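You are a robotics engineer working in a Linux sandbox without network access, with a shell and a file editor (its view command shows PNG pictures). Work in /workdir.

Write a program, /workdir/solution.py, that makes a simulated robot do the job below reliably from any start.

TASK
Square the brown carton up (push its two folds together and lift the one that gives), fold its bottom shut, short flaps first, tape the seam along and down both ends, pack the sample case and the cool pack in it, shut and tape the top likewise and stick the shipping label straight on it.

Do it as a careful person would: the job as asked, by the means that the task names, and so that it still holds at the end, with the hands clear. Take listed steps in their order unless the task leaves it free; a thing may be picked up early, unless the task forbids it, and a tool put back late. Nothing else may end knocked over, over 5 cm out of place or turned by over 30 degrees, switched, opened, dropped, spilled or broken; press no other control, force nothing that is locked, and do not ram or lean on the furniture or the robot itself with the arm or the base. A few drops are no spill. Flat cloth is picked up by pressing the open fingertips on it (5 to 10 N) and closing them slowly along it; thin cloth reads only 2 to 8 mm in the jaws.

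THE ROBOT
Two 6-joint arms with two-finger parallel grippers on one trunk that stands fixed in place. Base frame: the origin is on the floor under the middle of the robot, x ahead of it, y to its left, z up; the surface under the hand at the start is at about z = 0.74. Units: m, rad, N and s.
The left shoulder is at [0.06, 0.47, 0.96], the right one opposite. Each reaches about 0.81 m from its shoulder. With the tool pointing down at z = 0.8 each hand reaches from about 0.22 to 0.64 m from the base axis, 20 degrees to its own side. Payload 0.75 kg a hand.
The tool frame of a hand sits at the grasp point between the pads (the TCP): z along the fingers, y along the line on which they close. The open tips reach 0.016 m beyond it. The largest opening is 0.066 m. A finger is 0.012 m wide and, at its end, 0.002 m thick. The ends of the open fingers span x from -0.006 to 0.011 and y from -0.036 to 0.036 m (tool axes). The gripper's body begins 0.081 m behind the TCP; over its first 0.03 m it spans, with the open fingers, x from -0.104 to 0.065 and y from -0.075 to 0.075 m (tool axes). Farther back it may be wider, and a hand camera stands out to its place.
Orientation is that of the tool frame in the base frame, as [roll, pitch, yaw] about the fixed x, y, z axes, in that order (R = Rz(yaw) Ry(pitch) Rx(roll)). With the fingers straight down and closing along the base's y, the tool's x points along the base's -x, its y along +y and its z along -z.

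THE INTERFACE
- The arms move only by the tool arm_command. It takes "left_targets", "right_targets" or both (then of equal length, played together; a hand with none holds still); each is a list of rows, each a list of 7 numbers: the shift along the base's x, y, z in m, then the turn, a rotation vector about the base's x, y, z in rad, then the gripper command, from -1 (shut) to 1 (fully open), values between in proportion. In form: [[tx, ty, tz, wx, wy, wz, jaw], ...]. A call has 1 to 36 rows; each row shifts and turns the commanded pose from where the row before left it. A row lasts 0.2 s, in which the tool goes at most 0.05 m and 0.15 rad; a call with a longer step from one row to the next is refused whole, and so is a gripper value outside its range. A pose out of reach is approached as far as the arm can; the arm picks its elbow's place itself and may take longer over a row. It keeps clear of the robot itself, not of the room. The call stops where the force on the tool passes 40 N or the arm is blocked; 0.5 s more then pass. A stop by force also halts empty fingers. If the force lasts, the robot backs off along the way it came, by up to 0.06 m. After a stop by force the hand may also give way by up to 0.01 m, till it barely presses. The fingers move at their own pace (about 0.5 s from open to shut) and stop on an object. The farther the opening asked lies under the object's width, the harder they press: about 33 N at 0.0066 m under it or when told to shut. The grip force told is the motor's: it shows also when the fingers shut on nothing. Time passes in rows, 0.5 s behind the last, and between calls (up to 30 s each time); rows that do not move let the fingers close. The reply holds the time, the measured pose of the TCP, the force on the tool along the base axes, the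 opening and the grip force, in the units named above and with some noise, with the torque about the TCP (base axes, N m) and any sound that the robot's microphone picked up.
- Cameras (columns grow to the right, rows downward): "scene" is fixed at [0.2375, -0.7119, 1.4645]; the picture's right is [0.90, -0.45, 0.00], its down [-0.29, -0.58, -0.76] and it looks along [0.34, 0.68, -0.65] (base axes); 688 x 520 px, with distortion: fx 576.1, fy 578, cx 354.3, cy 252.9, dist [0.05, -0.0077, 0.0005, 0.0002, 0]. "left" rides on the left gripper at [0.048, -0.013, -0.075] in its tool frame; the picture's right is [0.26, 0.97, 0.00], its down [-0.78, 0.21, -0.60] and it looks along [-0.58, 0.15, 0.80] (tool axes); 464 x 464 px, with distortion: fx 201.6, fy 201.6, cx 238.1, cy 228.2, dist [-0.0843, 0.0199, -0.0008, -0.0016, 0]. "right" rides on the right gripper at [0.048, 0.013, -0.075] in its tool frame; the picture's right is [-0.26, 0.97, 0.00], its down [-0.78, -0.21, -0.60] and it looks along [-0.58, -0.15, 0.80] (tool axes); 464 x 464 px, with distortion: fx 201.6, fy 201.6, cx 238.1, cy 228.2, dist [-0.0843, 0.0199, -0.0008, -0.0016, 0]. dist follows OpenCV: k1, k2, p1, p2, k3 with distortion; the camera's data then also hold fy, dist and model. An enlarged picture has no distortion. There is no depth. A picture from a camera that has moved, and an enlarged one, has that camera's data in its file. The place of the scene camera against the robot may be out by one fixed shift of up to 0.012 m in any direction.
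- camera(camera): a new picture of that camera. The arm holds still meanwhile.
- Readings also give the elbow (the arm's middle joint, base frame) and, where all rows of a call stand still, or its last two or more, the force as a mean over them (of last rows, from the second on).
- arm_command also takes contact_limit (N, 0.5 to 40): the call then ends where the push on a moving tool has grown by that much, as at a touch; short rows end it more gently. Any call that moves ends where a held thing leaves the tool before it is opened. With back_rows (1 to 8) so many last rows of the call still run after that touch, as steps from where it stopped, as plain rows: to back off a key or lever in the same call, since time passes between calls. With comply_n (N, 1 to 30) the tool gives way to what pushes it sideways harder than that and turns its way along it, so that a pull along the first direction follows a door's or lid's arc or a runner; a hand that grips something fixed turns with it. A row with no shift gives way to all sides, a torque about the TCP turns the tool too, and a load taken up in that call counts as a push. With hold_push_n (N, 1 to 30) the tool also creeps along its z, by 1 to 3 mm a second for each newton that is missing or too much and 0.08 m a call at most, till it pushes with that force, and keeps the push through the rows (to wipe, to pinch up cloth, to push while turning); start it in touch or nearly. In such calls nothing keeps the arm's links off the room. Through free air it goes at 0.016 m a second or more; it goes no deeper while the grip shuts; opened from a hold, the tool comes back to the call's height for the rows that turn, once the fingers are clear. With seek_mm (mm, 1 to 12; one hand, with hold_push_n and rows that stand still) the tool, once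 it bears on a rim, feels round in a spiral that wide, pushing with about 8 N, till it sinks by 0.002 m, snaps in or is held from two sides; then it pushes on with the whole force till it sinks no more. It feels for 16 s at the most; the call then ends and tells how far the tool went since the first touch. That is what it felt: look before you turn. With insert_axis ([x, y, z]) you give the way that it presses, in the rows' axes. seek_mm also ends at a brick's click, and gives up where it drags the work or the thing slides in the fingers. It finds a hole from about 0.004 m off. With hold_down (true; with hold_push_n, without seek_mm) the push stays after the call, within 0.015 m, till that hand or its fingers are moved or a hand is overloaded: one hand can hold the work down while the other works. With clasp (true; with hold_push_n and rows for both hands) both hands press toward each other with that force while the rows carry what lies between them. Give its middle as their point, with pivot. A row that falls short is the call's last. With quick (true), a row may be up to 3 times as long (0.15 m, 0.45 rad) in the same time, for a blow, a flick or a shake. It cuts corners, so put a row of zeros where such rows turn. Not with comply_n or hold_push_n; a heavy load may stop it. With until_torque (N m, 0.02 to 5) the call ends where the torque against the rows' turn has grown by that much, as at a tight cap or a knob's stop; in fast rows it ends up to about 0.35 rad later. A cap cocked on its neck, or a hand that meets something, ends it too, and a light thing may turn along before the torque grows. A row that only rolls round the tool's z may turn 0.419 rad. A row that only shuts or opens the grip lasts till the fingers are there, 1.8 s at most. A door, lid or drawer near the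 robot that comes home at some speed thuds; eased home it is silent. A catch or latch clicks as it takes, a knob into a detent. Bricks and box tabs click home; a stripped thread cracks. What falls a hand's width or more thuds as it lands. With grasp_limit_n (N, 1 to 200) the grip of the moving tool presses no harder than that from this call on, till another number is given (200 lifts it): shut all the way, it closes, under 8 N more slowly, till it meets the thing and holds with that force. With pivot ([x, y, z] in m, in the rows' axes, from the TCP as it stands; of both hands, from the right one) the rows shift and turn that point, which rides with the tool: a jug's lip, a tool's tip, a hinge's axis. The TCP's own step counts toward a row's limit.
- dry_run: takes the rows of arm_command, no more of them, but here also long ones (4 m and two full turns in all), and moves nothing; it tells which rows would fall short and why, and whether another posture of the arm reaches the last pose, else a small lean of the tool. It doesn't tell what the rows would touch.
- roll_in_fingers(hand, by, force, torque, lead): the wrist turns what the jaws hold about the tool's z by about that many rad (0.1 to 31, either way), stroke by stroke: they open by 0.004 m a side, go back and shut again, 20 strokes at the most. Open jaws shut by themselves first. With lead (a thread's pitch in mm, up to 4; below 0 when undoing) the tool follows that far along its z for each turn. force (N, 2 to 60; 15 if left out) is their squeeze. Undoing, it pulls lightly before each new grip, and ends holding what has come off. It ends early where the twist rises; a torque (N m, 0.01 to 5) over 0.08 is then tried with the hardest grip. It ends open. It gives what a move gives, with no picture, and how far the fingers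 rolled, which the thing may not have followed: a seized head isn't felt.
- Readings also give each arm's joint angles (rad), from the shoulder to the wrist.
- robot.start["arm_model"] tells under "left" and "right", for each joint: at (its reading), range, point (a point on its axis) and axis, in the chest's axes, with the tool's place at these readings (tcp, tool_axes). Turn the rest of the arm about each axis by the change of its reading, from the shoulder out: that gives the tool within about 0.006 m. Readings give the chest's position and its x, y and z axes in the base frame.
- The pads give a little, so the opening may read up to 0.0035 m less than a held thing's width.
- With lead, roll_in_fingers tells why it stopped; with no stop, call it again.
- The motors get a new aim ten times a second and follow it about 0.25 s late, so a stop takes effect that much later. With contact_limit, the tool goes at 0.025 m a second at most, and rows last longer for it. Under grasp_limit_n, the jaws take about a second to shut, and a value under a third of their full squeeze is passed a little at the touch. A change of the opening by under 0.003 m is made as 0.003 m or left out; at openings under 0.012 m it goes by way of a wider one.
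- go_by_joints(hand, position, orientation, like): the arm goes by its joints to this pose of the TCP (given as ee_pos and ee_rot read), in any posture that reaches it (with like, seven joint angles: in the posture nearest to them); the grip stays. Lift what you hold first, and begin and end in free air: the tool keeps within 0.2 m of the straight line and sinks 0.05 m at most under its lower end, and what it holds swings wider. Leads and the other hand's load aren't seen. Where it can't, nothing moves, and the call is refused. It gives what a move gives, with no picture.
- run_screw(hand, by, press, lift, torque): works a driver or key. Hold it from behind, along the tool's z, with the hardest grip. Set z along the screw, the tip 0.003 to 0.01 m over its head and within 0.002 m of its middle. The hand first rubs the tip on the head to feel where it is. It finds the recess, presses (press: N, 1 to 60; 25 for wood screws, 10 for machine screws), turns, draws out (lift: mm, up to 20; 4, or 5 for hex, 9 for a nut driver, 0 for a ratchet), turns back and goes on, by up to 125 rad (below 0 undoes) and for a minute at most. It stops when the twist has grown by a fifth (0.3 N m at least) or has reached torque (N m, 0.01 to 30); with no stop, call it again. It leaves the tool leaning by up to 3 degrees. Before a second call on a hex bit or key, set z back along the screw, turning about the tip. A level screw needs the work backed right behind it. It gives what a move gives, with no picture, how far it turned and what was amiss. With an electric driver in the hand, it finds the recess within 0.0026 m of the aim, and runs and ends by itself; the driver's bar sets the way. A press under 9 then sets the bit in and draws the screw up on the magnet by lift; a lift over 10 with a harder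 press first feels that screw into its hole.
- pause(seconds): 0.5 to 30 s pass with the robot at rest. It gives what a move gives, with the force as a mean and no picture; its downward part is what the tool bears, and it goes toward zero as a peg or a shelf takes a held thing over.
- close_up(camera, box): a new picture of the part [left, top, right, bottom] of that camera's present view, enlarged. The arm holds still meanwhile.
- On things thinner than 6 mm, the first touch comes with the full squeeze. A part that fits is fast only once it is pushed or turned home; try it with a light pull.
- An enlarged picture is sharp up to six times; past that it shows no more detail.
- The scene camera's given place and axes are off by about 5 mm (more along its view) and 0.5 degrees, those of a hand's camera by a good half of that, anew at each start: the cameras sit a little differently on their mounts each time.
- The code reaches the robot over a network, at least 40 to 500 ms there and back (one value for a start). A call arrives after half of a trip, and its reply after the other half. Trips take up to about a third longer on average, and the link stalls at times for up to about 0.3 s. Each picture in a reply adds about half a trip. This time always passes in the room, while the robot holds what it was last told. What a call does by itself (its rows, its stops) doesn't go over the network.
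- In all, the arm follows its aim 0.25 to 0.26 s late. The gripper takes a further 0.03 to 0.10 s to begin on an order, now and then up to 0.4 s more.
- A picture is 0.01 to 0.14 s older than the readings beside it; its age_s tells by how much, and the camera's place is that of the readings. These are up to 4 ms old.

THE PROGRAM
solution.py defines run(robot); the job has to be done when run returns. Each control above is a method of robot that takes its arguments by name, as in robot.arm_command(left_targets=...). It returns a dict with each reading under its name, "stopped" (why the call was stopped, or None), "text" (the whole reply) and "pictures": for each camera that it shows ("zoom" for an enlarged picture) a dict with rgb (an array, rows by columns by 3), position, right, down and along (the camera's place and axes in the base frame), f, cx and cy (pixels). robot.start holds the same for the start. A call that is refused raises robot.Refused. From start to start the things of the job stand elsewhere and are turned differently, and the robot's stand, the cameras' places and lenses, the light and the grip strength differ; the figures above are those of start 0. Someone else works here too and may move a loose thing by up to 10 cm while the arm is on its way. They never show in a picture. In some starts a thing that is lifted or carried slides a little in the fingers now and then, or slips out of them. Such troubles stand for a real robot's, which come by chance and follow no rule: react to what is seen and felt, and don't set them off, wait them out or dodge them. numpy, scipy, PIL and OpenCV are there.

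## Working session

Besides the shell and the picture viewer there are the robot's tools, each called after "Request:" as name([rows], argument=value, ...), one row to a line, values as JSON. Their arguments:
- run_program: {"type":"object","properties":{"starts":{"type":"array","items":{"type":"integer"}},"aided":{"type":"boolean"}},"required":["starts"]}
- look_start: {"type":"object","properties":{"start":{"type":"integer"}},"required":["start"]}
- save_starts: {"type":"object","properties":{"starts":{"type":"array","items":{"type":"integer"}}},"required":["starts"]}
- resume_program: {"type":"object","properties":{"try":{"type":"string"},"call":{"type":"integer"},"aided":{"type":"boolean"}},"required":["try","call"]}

Start 0 reads:
t: 0.0
left_ee_pos: [0.3612, 0.2094, 1.012]
left_ee_rot: [3.131, -0.011, 3.14]
left_contact_force: [0.4, 0.6, 0.1]
left_wrist_torque: [0.02, 0.02, 0.01]
left_grip_width: 0.0659
left_gripper_force: 0.0
left_joint angles: [0.714, 0.148, 0.0, 1.543, 0.0, 1.464, 0.712]
left_elbow: [0.138, 0.4021, 1.2481]
right_ee_pos: [0.2858, -0.0391, 1.0366]
right_ee_rot: [-3.128, -0.009, -3.135]
right_contact_force: [-0.4, 0.0, 0.2]
right_wrist_torque: [0.01, 0.02, -0.05]
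right_grip_width: 0.0659
right_gripper_force: 0.0
right_joint angles: [1.087, 0.483, 0.0, 0.96, 0.002, 1.716, 1.08]
right_elbow: [0.149, -0.2999, 1.1978]
chest position: [-0.0, -0.0001, 0.9602]
chest axes: [[1.0, 0.0004, 0.0], [-0.0004, 1.0, 0.0], [0.0, 0.0, 1.0]]
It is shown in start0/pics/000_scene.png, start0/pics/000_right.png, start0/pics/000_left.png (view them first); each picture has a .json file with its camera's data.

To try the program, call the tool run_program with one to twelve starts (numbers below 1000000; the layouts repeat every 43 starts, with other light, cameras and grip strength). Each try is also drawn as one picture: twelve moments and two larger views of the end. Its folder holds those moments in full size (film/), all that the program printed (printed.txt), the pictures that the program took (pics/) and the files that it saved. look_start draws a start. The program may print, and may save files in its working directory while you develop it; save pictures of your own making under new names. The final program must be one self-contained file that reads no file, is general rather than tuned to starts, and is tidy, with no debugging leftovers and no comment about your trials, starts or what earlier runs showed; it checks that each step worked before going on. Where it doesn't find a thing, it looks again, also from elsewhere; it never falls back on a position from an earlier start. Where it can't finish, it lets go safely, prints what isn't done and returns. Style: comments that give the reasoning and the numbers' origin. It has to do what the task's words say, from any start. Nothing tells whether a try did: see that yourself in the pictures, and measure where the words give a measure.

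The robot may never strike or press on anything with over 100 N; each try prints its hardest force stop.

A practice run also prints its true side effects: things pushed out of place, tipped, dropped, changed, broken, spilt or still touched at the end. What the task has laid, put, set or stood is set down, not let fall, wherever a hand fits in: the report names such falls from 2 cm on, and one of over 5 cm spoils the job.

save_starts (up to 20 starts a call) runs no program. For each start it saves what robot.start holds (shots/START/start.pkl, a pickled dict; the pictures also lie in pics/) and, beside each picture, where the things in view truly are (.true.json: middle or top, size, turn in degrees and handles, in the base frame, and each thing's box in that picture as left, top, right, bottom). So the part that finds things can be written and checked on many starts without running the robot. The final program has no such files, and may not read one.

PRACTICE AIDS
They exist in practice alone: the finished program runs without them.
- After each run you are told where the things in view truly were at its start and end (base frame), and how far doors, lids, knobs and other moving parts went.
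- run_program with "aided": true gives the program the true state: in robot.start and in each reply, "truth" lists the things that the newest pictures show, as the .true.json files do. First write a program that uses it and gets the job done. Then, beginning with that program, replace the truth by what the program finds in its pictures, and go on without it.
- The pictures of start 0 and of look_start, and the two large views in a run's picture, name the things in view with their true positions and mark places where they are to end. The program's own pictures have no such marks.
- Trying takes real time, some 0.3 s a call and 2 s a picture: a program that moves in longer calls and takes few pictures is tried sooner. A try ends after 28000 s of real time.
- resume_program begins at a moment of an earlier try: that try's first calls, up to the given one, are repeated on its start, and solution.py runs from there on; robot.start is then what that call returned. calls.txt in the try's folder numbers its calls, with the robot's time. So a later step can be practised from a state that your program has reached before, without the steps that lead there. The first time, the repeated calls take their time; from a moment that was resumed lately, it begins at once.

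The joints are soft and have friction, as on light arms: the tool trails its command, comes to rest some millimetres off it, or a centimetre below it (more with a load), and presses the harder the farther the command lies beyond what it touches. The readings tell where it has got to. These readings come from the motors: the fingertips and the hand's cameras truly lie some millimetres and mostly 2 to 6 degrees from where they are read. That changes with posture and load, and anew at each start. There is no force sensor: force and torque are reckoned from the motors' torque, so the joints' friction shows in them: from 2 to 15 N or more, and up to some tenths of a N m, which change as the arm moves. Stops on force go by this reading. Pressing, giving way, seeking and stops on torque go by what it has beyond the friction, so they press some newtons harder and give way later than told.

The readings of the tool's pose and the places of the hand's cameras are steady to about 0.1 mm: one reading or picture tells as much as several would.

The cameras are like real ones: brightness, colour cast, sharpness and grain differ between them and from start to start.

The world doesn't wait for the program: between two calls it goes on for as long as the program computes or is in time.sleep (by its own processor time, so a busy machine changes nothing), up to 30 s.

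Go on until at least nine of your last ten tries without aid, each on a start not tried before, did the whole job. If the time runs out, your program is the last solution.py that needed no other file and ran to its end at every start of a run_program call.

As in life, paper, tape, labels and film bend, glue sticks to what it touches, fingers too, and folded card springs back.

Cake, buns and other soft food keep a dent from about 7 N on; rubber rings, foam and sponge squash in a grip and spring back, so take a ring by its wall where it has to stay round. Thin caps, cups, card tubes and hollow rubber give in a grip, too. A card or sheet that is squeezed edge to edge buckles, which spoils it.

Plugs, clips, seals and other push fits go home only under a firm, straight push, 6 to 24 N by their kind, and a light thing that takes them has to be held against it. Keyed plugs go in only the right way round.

```bash
cd /workdir; ls -laR . | head -50; cat start0/pics/*.json; nproc; free -g; python3 -V; pip list 2>/dev/null
```

```text
.:
total 16
drwxr-xr-x  4 agent agent 4096 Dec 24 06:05 .
drwxr-xr-x 22 root  root  4096 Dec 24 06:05 ..
drwxr-xr-x  2 agent agent 4096 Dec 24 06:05 pics
drwxr-xr-x  3 agent agent 4096 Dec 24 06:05 start0

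./pics:
total 8
drwxr-xr-x 2 agent agent 4096 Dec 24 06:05 .
drwxr-xr-x 4 agent agent 4096 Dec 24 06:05 ..

./start0:
total 12
drwxr-xr-x 3 agent agent 4096 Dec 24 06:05 .
drwxr-xr-x 4 agent agent 4096 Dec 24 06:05 ..
drwxr-xr-x 2 agent agent 4096 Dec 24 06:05 pics

./start0/pics:
total 1184
drwxr-xr-x 2 agent agent   4096 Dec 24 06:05 .
drwxr-xr-x 3 agent agent   4096 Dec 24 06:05 ..
-rw-r--r-- 1 agent agent    278 Jan  1  1970 000_left.json
-rw-r--r-- 1 agent agent 328415 Jan  1  1970 000_left.png
-rw-r--r-- 1 agent agent    280 Jan  1  1970 000_right.json
-rw-r--r-- 1 agent agent 342493 Jan  1  1970 000_right.png
-rw-r--r-- 1 agent agent    273 Jan  1  1970 000_scene.json
-rw-r--r-- 1 agent agent 513587 Jan  1  1970 000_scene.png
{"position": [0.3146, 0.1967, 1.0864], "right": [-0.2553, 0.9668, 0.0117], "down": [0.7812, 0.1991, 0.5916], "along": [0.5697, 0.1602, -0.8062], "f": 201.6, "cx": 238.1, "cy": 228.2, "fy": 201.6, "dist": [-0.0843, 0.0199, -0.0008, -0.0016, 0], "model": "radial", "age_s": 0.032}{"position": [0.2374, -0.0256, 1.1113], "right": [0.2483, 0.9686, -0.0155], "down": [0.7819, -0.191, 0.5935], "along": [0.5718, -0.1594, -0.8047], "f": 201.6, "cx": 238.1, "cy": 228.2, "fy": 201.6, "dist": [-0.0843, 0.0199, -0.0008, -0.0016, 0], "model": "radial", "age_s": 0.017}{"position": [0.2375, -0.7119, 1.4645], "right": [0.8955, -0.4451, 0.0], "down": [-0.2878, -0.579, -0.7628], "along": [0.3395, 0.6831, -0.6466], "f": 576.1, "cx": 354.3, "cy": 252.9, "fy": 578.0, "dist": [0.05, -0.0077, 0.0005, 0.0002, 0], "model": "radial", "age_s": 0.04}2
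               total        used        free      shared  buff/cache   available
Mem:               3           0           3           0           0           3
Swap:              0           0           0
Python 3.13.15
```

View /workdir/start0/pics/000_scene.png

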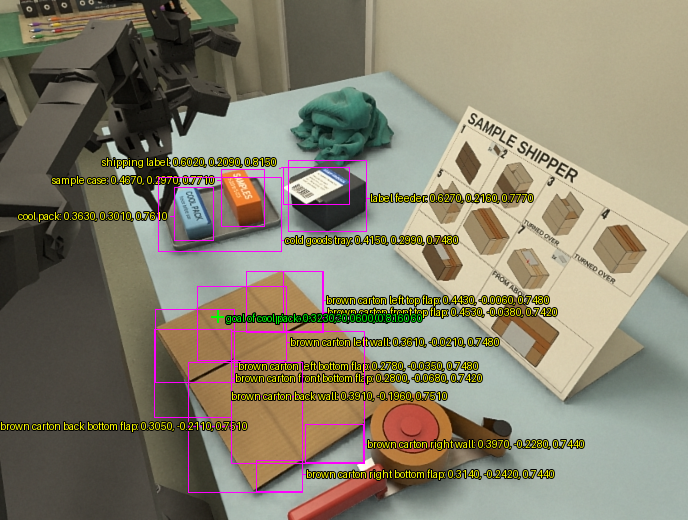

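View /workdir/start0/pics/000_right.png

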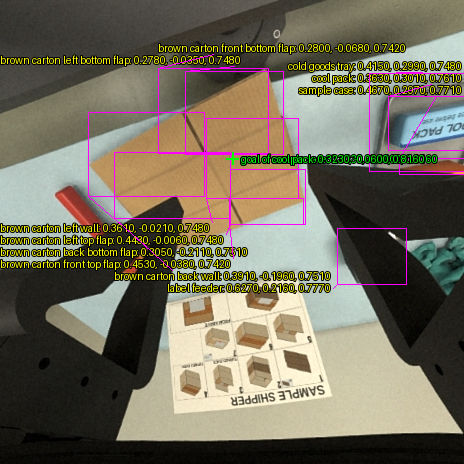

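View /workdir/start0/pics/000_left.png

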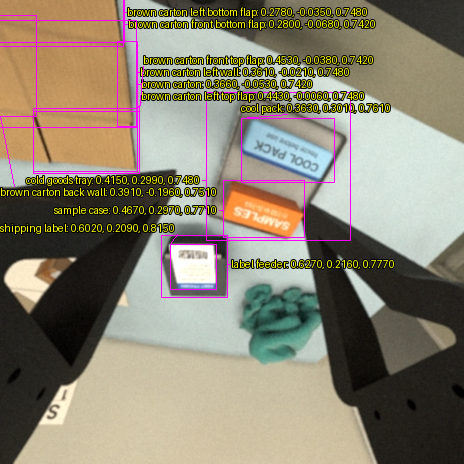

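Request:
save_starts(starts=[0,1,2,3,4,5,6,7,8,9,10,11,12,13,14,15,16,17,18,19])

```text
shots/0: start.pkl, pics/000_scene.true.json, pics/000_right.true.json, pics/000_left.true.json
shots/1: start.pkl, pics/000_scene.true.json, pics/000_right.true.json, pics/000_left.true.json
shots/2: start.pkl, pics/000_scene.true.json, pics/000_right.true.json, pics/000_left.true.json
shots/3: start.pkl, pics/000_scene.true.json, pics/000_right.true.json, pics/000_left.true.json
shots/4: start.pkl, pics/000_scene.true.json, pics/000_right.true.json, pics/000_left.true.json
shots/5: start.pkl, pics/000_scene.true.json, pics/000_right.true.json, pics/000_left.true.json
shots/6: start.pkl, pics/000_scene.true.json, pics/000_right.true.json, pics/000_left.true.json
shots/7: start.pkl, pics/000_scene.true.json, pics/000_right.true.json, pics/000_left.true.json
shots/8: start.pkl, pics/000_scene.true.json, pics/000_right.true.json, pics/000_left.true.json
shots/9: start.pkl, pics/000_scene.true.json, pics/000_right.true.json, pics/000_left.true.json
shots/10: start.pkl, pics/000_scene.true.json, pics/000_right.true.json, pics/000_left.true.json
shots/11: start.pkl, pics/000_scene.true.json, pics/000_right.true.json, pics/000_left.true.json
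shots/12: start.pkl, pics/000_scene.true.json, pics/000_right.true.json, pics/000_left.true.json
shots/13: start.pkl, pics/000_scene.true.json, pics/000_right.true.json, pics/000_left.true.json
shots/14: start.pkl, pics/000_scene.true.json, pics/000_right.true.json, pics/000_left.true.json
shots/15: start.pkl, pics/000_scene.true.json, pics/000_right.true.json, pics/000_left.true.json
shots/16: start.pkl, pics/000_scene.true.json, pics/000_right.true.json, pics/000_left.true.json
shots/17: start.pkl, pics/000_scene.true.json, pics/000_right.true.json, pics/000_left.true.json
shots/18: start.pkl, pics/000_scene.true.json, pics/000_right.true.json, pics/000_left.true.json
shots/19: start.pkl, pics/000_scene.true.json, pics/000_right.true.json, pics/000_left.true.json
```

Request:
look_start(start=1)

```text
t: 0.0
left_ee_pos: [0.3381, 0.1014, 1.0174]
left_ee_rot: [3.129, -0.009, 3.14]
left_contact_force: [-0.5, 0.2, -0.3]
left_wrist_torque: [-0.01, 0.02, 0.03]
left_grip_width: 0.066
left_gripper_force: 0.1
left_joint angles: [0.925, 0.374, 0.0, 1.197, 0.0, 1.585, 0.922]
left_elbow: [0.1591, 0.3381, 1.2172]
right_ee_pos: [0.3511, -0.2258, 1.0116]
right_ee_rot: [-3.131, -0.011, -3.138]
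right_contact_force: [0.2, -0.2, 0.6]
right_wrist_torque: [0.04, -0.03, -0.03]
right_grip_width: 0.066
right_gripper_force: 0.1
right_joint angles: [0.698, 0.087, 0.0, 1.623, 0.0, 1.445, 0.695]
right_elbow: [0.126, -0.415, 1.254]
chest position: [0.0002, 0.0, 0.96]
chest axes: [[1.0, 0.0004, 0.0], [-0.0004, 1.0, 0.0], [0.0, 0.0, 1.0]]
pictures: runs/002_start1/pics/000_scene.png, runs/002_start1/pics/000_right.png, runs/002_start1/pics/000_left.png
```

```bash
cd /workdir; cat shots/0/pics/000_scene.true.json | python3 -m json.tool --compact | sed 's/},{/},\n{/g'; python3 -c "
import pickle
d=pickle.load(open('shots/0/start.pkl','rb'))
for k,v in d.items():
    if k=='pictures':
        for c,p in v.items(): print(c,{a:(b if a!='rgb' else b.shape) for a,b in p.items()})
    else: print(k,v)
"; ls shots/0/pics; python3 -c "import numpy,scipy,cv2,PIL;print(numpy.__version__,scipy.__version__,cv2.__version__,PIL.__version__)"; python3 -c "import mujoco" ; python3 -c "import matplotlib"; which gcc g++
```

```text
{"time_s":0.0,"things":[{"name":"brown carton","centre":[0.366,-0.053,0.742],"size":[0.21,0.101,0.004],"yaw":-80.0,"tilt":0,"foot_top_z":[0.74,0.743]},
{"name":"sample case","centre":[0.467,0.297,0.771],"size":[0.13,0.052,0.054],"yaw":-92.0,"tilt":0,"foot_top_z":[0.744,0.798],"box":[221,169,264,226]},
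{"name":"brown carton inside","top":[0.323,-0.06,0.816],"size":[0.198,0.133],"yaw":-80.0},
{"name":"cool pack","centre":[0.363,0.301,0.761],"size":[0.14,0.052,0.034],"yaw":-92.0,"tilt":0,"foot_top_z":[0.744,0.778],"box":[174,187,213,240]},
{"name":"shipping label","centre":[0.602,0.209,0.815],"size":[0.076,0.114,0.0],"yaw":-74.0,"tilt":0,"foot_top_z":[0.814,0.816],"box":[283,167,349,204]},
{"name":"cold goods tray","centre":[0.415,0.299,0.748],"size":[0.18,0.22,0.016],"yaw":-92.0,"tilt":0,"foot_top_z":[0.74,0.756],"box":[158,177,281,251]},
{"name":"brown carton left bottom flap","centre":[0.278,-0.035,0.748],"handles":[[0.254,-0.063,0.749]],"moves":"turns","axis":[0.17,-0.98,0.03],"pivot":[0.315,-0.029,0.748],"now":0.0,"shut_open":[90.0,0.0],"box":[155,309,234,382]},
{"name":"brown carton front bottom flap","centre":[0.28,-0.068,0.742],"handles":[[0.246,-0.039,0.742]],"moves":"turns","axis":[-0.17,0.99,0.0],"pivot":[0.317,-0.061,0.742],"now":0.0,"shut_open":[90.0,0.0],"box":[154,329,231,417]},
{"name":"brown carton left wall","centre":[0.361,-0.021,0.748],"moves":"turns","axis":[-0.99,-0.17,0.0],"pivot":[0.373,-0.092,0.749],"now":2.0,"shut_open":[90.0,0.0],"box":[197,286,286,360]},
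{"name":"brown carton left top flap","centre":[0.443,-0.006,0.748],"handles":[[0.471,-0.001,0.748]],"moves":"turns","axis":[-0.17,0.98,-0.03],"pivot":[0.407,-0.013,0.748],"now":0.0,"shut_open":[90.0,0.0],"box":[246,271,322,332]},
{"name":"brown carton back bottom flap","centre":[0.305,-0.211,0.751],"handles":[[0.283,-0.249,0.751]],"moves":"turns","axis":[0.17,-0.99,0.0],"pivot":[0.341,-0.204,0.751],"now":0.0,"shut_open":[90.0,0.0],"box":[188,362,302,492]},
{"name":"brown carton front top flap","centre":[0.453,-0.038,0.742],"handles":[[0.481,-0.033,0.742]],"moves":"turns","axis":[0.17,-0.99,0.0],"pivot":[0.416,-0.044,0.742],"now":0.0,"shut_open":[90.0,0.0],"box":[283,271,323,332]},
{"name":"brown carton back wall","centre":[0.391,-0.196,0.751],"moves":"turns","axis":[-0.99,-0.17,0.0],"pivot":[0.409,-0.299,0.749],"now":178.0,"shut_open":[90.0,0.0],"box":[231,331,364,463]},
{"name":"label feeder","centre":[0.627,0.216,0.777],"size":[0.12,0.118,0.075],"yaw":-74.0,"tilt":0,"foot_top_z":[0.74,0.815],"box":[288,160,366,231]},
{"name":"brown carton right bottom flap","centre":[0.314,-0.242,0.744],"handles":[[0.282,-0.224,0.743]],"moves":"turns","axis":[-0.17,0.98,-0.03],"pivot":[0.351,-0.236,0.744],"now":-0.0,"shut_open":[90.0,0.0],"box":[256,460,302,491]},
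{"name":"brown carton right wall","centre":[0.397,-0.228,0.744],"moves":"turns","axis":[-0.99,-0.17,0.0],"pivot":[0.384,-0.156,0.743],"now":2.0,"shut_open":[90.0,0.0],"box":[305,424,363,462]}]}
stopped None
text t: 0.0
left_ee_pos: [0.3612, 0.2094, 1.012]
left_ee_rot: [3.131, -0.011, 3.14]
left_contact_force: [0.4, 0.6, 0.1]
left_wrist_torque: [0.02, 0.02, 0.01]
left_grip_width: 0.0659
left_gripper_force: 0.0
left_joint angles: [0.714, 0.148, 0.0, 1.543, 0.0, 1.464, 0.712]
left_elbow: [0.138, 0.4021, 1.2481]
right_ee_pos: [0.2858, -0.0391, 1.0366]
right_ee_rot: [-3.128, -0.009, -3.135]
right_contact_force: [-0.4, 0.0, 0.2]
right_wrist_torque: [0.01, 0.02, -0.05]
right_grip_width: 0.0659
right_gripper_force: 0.0
right_joint angles: [1.087, 0.483, 0.0, 0.96, 0.002, 1.716, 1.08]
right_elbow: [0.149, -0.2999, 1.1978]
chest position: [-0.0, -0.0001, 0.9602]
chest axes: [[1.0, 0.0004, 0.0], [-0.0004, 1.0, 0.0], [0.0, 0.0, 1.0]]
t 0.0
left_ee_pos [0.3612, 0.2094, 1.012]
left_ee_rot [3.131, -0.011, 3.14]
left_contact_force [0.4, 0.6, 0.1]
left_wrist_torque [0.02, 0.02, 0.01]
left_grip_width 0.0659
left_gripper_force 0.0
left_joint angles [0.714, 0.148, 0.0, 1.543, 0.0, 1.464, 0.712]
left_elbow [0.138, 0.4021, 1.2481]
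right_ee_pos [0.2858, -0.0391, 1.0366]
right_ee_rot [-3.128, -0.009, -3.135]
right_contact_force [-0.4, 0.0, 0.2]
right_wrist_torque [0.01, 0.02, -0.05]
right_grip_width 0.0659
right_gripper_force 0.0
right_joint angles [1.087, 0.483, 0.0, 0.96, 0.002, 1.716, 1.08]
right_elbow [0.149, -0.2999, 1.1978]
chest position [-0.0, -0.0001, 0.9602]
chest axes [[1.0, 0.0004, 0.0], [-0.0004, 1.0, 0.0], [0.0, 0.0, 1.0]]
scene {'position': array([ 0.2375, -0.7119,  1.4645]), 'right': array([ 0.8955, -0.4451,  0.    ]), 'down': array([-0.2878, -0.579 , -0.7628]), 'along': array([ 0.3395,  0.6831, -0.6466]), 'f': 576.1, 'cx': 354.3, 'cy': 252.9, 'fy': 578.0, 'dist': array([ 0.05  , -0.0077,  0.0005,  0.0002,  0.    ]), 'model': 'radial', 'age_s': 0.04, 'rgb': (520, 688, 3)}
right {'position': array([ 0.2374, -0.0256,  1.1113]), 'right': array([ 0.2483,  0.9686, -0.0155]), 'down': array([ 0.7819, -0.191 ,  0.5935]), 'along': array([ 0.5718, -0.1594, -0.8047]), 'f': 201.6, 'cx': 238.1, 'cy': 228.2, 'fy': 201.6, 'dist': array([-0.0843,  0.0199, -0.0008, -0.0016,  0.    ]), 'model': 'radial', 'age_s': 0.017, 'rgb': (464, 464, 3)}
left {'position': array([0.3146, 0.1967, 1.0864]), 'right': array([-0.2553,  0.9668,  0.0117]), 'down': array([0.7812, 0.1991, 0.5916]), 'along': array([ 0.5697,  0.1602, -0.8062]), 'f': 201.6, 'cx': 238.1, 'cy': 228.2, 'fy': 201.6, 'dist': array([-0.0843,  0.0199, -0.0008, -0.0016,  0.    ]), 'model': 'radial', 'age_s': 0.032, 'rgb': (464, 464, 3)}
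arm_model {'left': {'at': [0.71367, 0.14923, 0.00017, 1.54217, -0.00052, 1.46485, 0.71122], 'range': [[-3.05433, 3.05433], [-1.81514, 1.22173], [0.0, 0.0], [0.03491, 3.10669], [-3.05433, 3.05433], [-1.8326, 2.19911], [-3.05433, 3.05433]], 'point': [[0.06, 0.47, -0.048], [0.06, 0.47, 0.0], [0.06, 0.47, 0.0], [0.1382, 0.4023, 0.2878], [0.2883, 0.2723, 0.2638], [0.3634, 0.2073, 0.2517], [0.3623, 0.2084, 0.147]], 'axis': [[0.0, 0.0, -1.0], [0.6545, 0.756, 0.0], [0.0, 0.0, 0.0], [0.6545, 0.756, 0.0], [-0.7505, 0.6498, 0.1202], [0.6546, 0.756, 0.0005], [0.0107, -0.0099, 0.9999]], 'slides': [False, False, False, False, False, False, False], 'tcp': [0.3613, 0.2093, 0.052], 'tool_axes': [[-1.0, 0.0015, 0.0099], [0.0016, 1.0, 0.0099], [-0.0099, 0.0099, -0.9999]]}, 'right': {'at': [1.08804, 0.48311, 0.0, 0.95958, 0.00175, 1.71548, 1.08053], 'range': [[-3.05433, 3.05433], [-1.81514, 1.22173], [0.0, 0.0], [0.03491, 3.10669], [-3.05433, 3.05433], [-1.8326, 2.19911], [-3.05433, 3.05433]], 'point': [[0.06, -0.47, -0.048], [0.06, -0.47, 0.0], [0.06, -0.47, 0.0], [0.1492, -0.2999, 0.238], [0.2413, -0.1242, 0.2635], [0.2873, -0.0363, 0.2763], [0.2864, -0.0378, 0.1716]], 'axis': [[0.0, 0.0, 1.0], [-0.8857, 0.4643, 0.0], [0.0, 0.0, 0.0], [-0.8857, 0.4643, 0.0], [0.4605, 0.8785, 0.1277], [-0.8858, 0.4641, 0.0017], [-0.0092, -0.014, -0.9999]], 'slides': [False, False, False, False, False, False, False], 'tcp': [0.2856, -0.0391, 0.0766], 'tool_axes': [[-0.9999, -0.0068, 0.0085], [-0.0069, 0.9999, -0.0139], [-0.0084, -0.0139, -0.9999]]}}
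000_left.json
000_left.png
000_left.true.json
000_right.json
000_right.png
000_right.true.json
000_scene.json
000_scene.png
000_scene.true.json
2.3.5 1.16.1 4.12.0 12.3.0Traceback (most recent call last):
  File "<string>", line 1, in <module>
    import matplotlib
ModuleNotFoundError: No module named 'matplotlib'
which: no gcc in (/usr/local/sbin:/usr/local/bin:/usr/sbin:/usr/bin:/sbin:/bin)
which: no g++ in (/usr/local/sbin:/usr/local/bin:/usr/sbin:/usr/bin:/sbin:/bin)
```

View /workdir/shots/0/pics/000_scene.png

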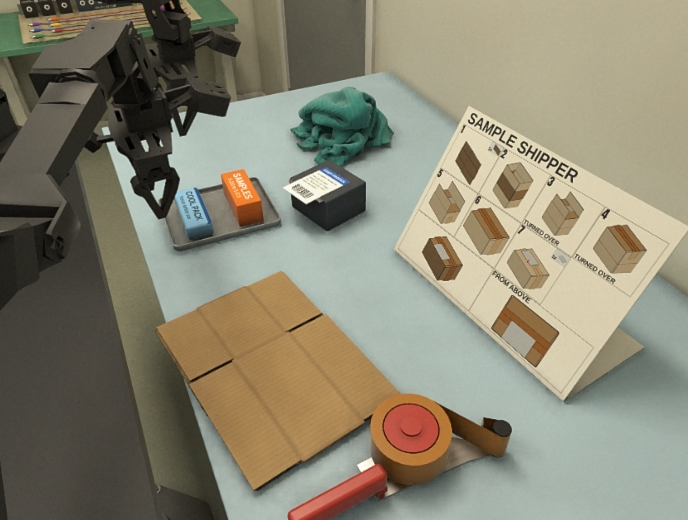

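```bash
cd /workdir; python3 -c "import mujoco; print(mujoco.__version__)"; python3 - <<'E'
from PIL import Image
import numpy as np
for g in range(0,20,6):
    W=Image.new('RGB',(688*3,520*2))
    for i in range(6):
        if g+i<20:
            W.paste(Image.open(f'shots/{g+i}/pics/000_scene.png'),((i%3)*688,(i//3)*520))
    W.save(f'pics/sheet{g}.png')
E
```

```text
3.10.0
```

View /workdir/pics/sheet0.png

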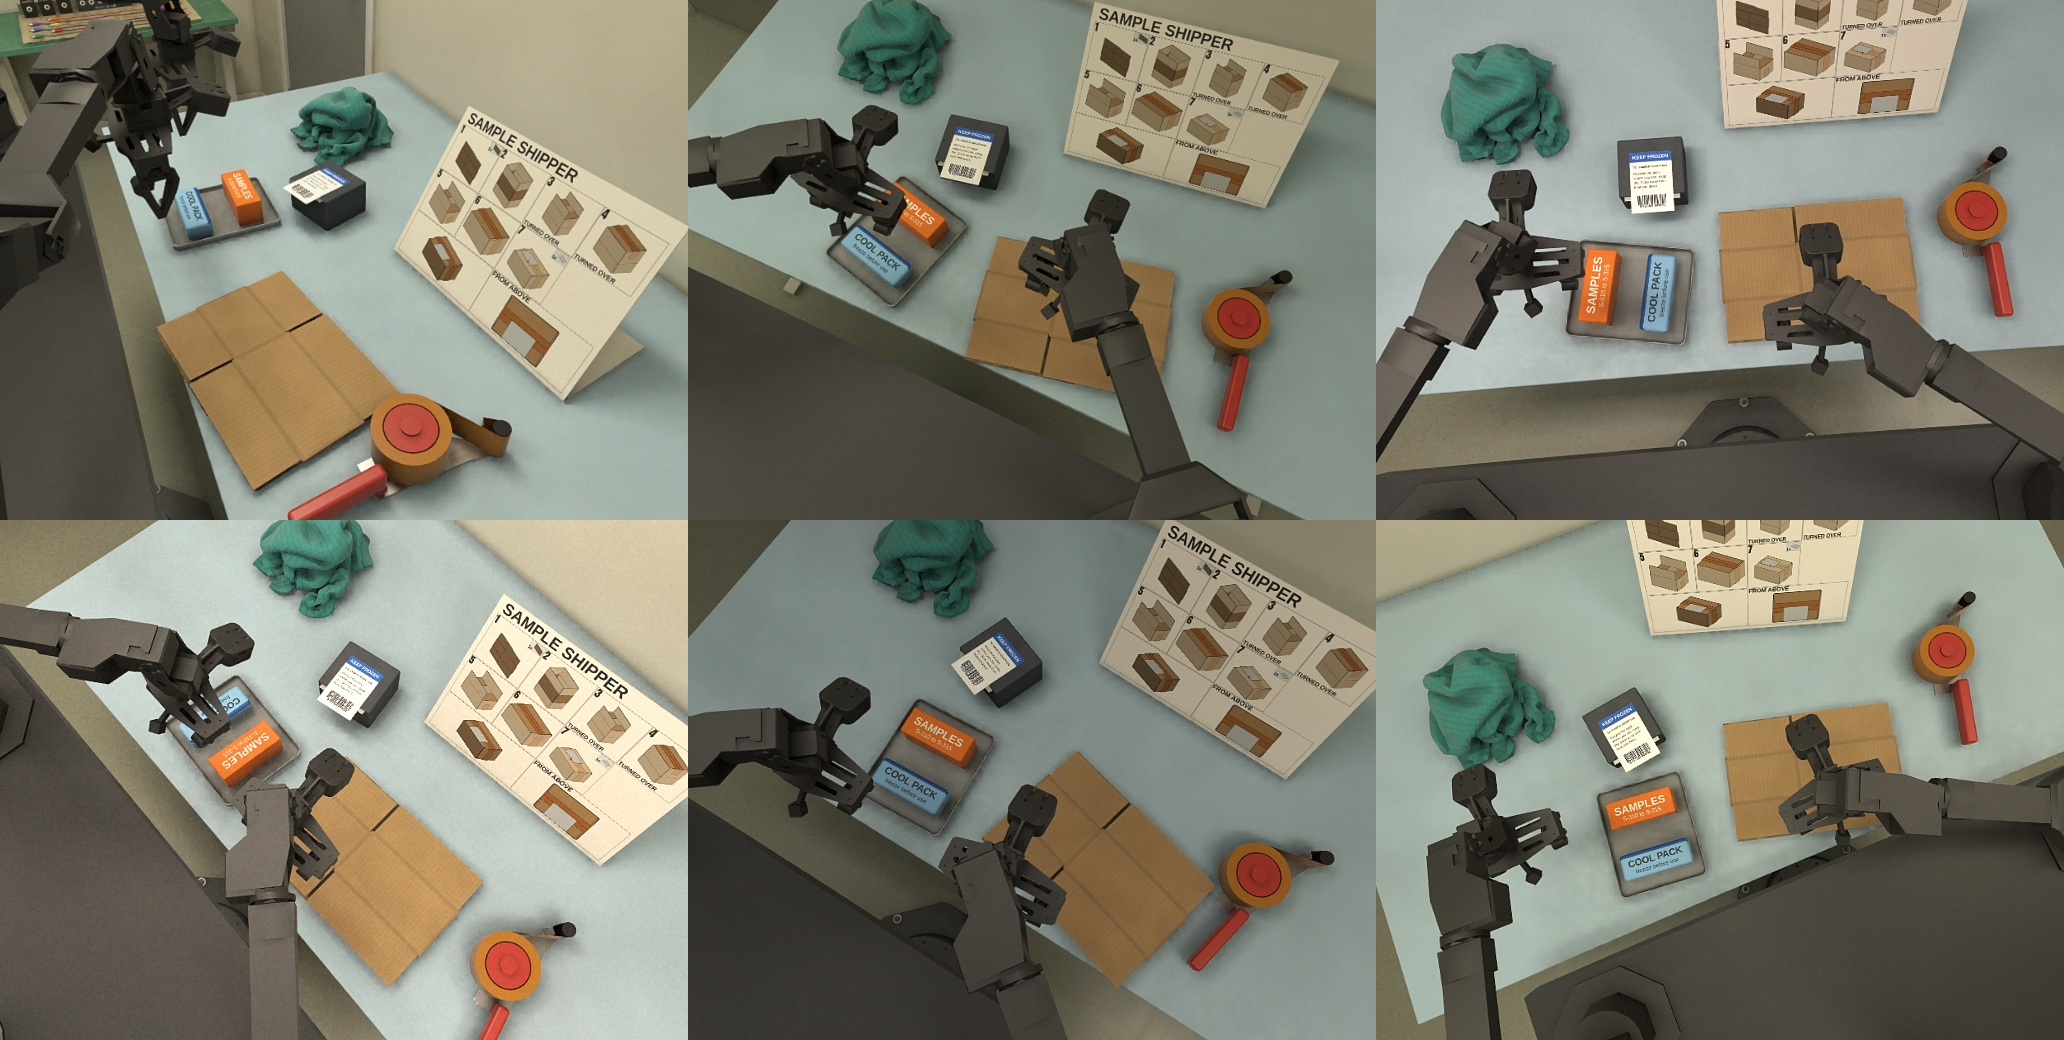

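Request:
save_starts(starts=[20,21,22,23,24,25,26,27,28,29,30,31,32,33,34,35,36,37,38,39])

```text
shots/20: start.pkl, pics/000_scene.true.json, pics/000_right.true.json, pics/000_left.true.json
shots/21: start.pkl, pics/000_scene.true.json, pics/000_right.true.json, pics/000_left.true.json
shots/22: start.pkl, pics/000_scene.true.json, pics/000_right.true.json, pics/000_left.true.json
shots/23: start.pkl, pics/000_scene.true.json, pics/000_right.true.json, pics/000_left.true.json
shots/24: start.pkl, pics/000_scene.true.json, pics/000_right.true.json, pics/000_left.true.json
shots/25: start.pkl, pics/000_scene.true.json, pics/000_right.true.json, pics/000_left.true.json
shots/26: start.pkl, pics/000_scene.true.json, pics/000_right.true.json, pics/000_left.true.json
shots/27: start.pkl, pics/000_scene.true.json, pics/000_right.true.json, pics/000_left.true.json
shots/28: start.pkl, pics/000_scene.true.json, pics/000_right.true.json, pics/000_left.true.json
shots/29: start.pkl, pics/000_scene.true.json, pics/000_right.true.json, pics/000_left.true.json
shots/30: start.pkl, pics/000_scene.true.json, pics/000_right.true.json, pics/000_left.true.json
shots/31: start.pkl, pics/000_scene.true.json, pics/000_right.true.json, pics/000_left.true.json
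shots/32: start.pkl, pics/000_scene.true.json, pics/000_right.true.json, pics/000_left.true.json
shots/33: start.pkl, pics/000_scene.true.json, pics/000_right.true.json, pics/000_left.true.json
shots/34: start.pkl, pics/000_scene.true.json, pics/000_right.true.json, pics/000_left.true.json
shots/35: start.pkl, pics/000_scene.true.json, pics/000_right.true.json, pics/000_left.true.json
shots/36: start.pkl, pics/000_scene.true.json, pics/000_right.true.json, pics/000_left.true.json
shots/37: start.pkl, pics/000_scene.true.json, pics/000_right.true.json, pics/000_left.true.json
shots/38: start.pkl, pics/000_scene.true.json, pics/000_right.true.json, pics/000_left.true.json
shots/39: start.pkl, pics/000_scene.true.json, pics/000_right.true.json, pics/000_left.true.json
```

Request:
save_starts(starts=[40,41,42,43,44,45])

```text
shots/40: start.pkl, pics/000_scene.true.json, pics/000_right.true.json, pics/000_left.true.json
shots/41: start.pkl, pics/000_scene.true.json, pics/000_right.true.json, pics/000_left.true.json
shots/42: start.pkl, pics/000_scene.true.json, pics/000_right.true.json, pics/000_left.true.json
shots/43: start.pkl, pics/000_scene.true.json, pics/000_right.true.json, pics/000_left.true.json
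shots/44: start.pkl, pics/000_scene.true.json, pics/000_right.true.json, pics/000_left.true.json
shots/45: start.pkl, pics/000_scene.true.json, pics/000_right.true.json, pics/000_left.true.json
```

```bash
cd /workdir; python3 - <<'E'
import json,pickle,numpy as np
for s in range(46):
    T={}
    for c in ['scene','left','right']:
        for t in json.load(open(f'shots/{s}/pics/000_{c}.true.json'))['things']: T[t['name']]=t
    d=pickle.load(open(f'shots/{s}/start.pkl','rb'))
    def f(n):
        t=T.get(n)
        if not t: return '-'
        return '%6.3f %6.3f %5.3f %4d'%(*t['centre'],t['yaw'])
    print(s,'C',f('brown carton'),T['brown carton']['size'],'|S',f('sample case'),'|P',f('cool pack'),'|L',f('shipping label'),'| cam',np.round(d['pictures']['scene']['position'],2),d['pictures']['scene']['f'])
names=set()
for s in range(46):
    for c in ['scene','left','right']:
        for t in json.load(open(f'shots/{s}/pics/000_{c}.true.json'))['things']: names.add((t['name'],str(t.get('size'))))
for n in sorted(names): print(n)
E
```

```text
0 C  0.366 -0.053 0.742  -80 [0.21, 0.101, 0.004] |S  0.467  0.297 0.771  -92 |P  0.363  0.301 0.761  -92 |L  0.602  0.209 0.815  -74 | cam [ 0.24 -0.71  1.46] 576.1
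1 C  0.386 -0.147 0.742  -78 [0.21, 0.101, 0.004] |S  0.446  0.139 0.771 -103 |P  0.344  0.163 0.761 -103 |L  0.586  0.090 0.815  -79 | cam [ 0.12 -0.28  1.77] 571.4
2 C  0.467 -0.078 0.742  -90 [0.21, 0.101, 0.004] |S  0.458  0.246 0.771   -9 |P  0.441  0.144 0.761   -9 |L  0.636  0.140 0.815  -90 | cam [0.28 0.02 1.79] 570.3
3 C  0.416 -0.115 0.742  -87 [0.21, 0.101, 0.004] |S  0.388  0.117 0.771  177 |P  0.394  0.221 0.761  177 |L  0.615  0.072 0.815  -77 | cam [ 0.27 -0.31  1.78] 578.1Traceback (most recent call last):
  File "<stdin>", line 11, in <module>
KeyError: 'brown carton'
```

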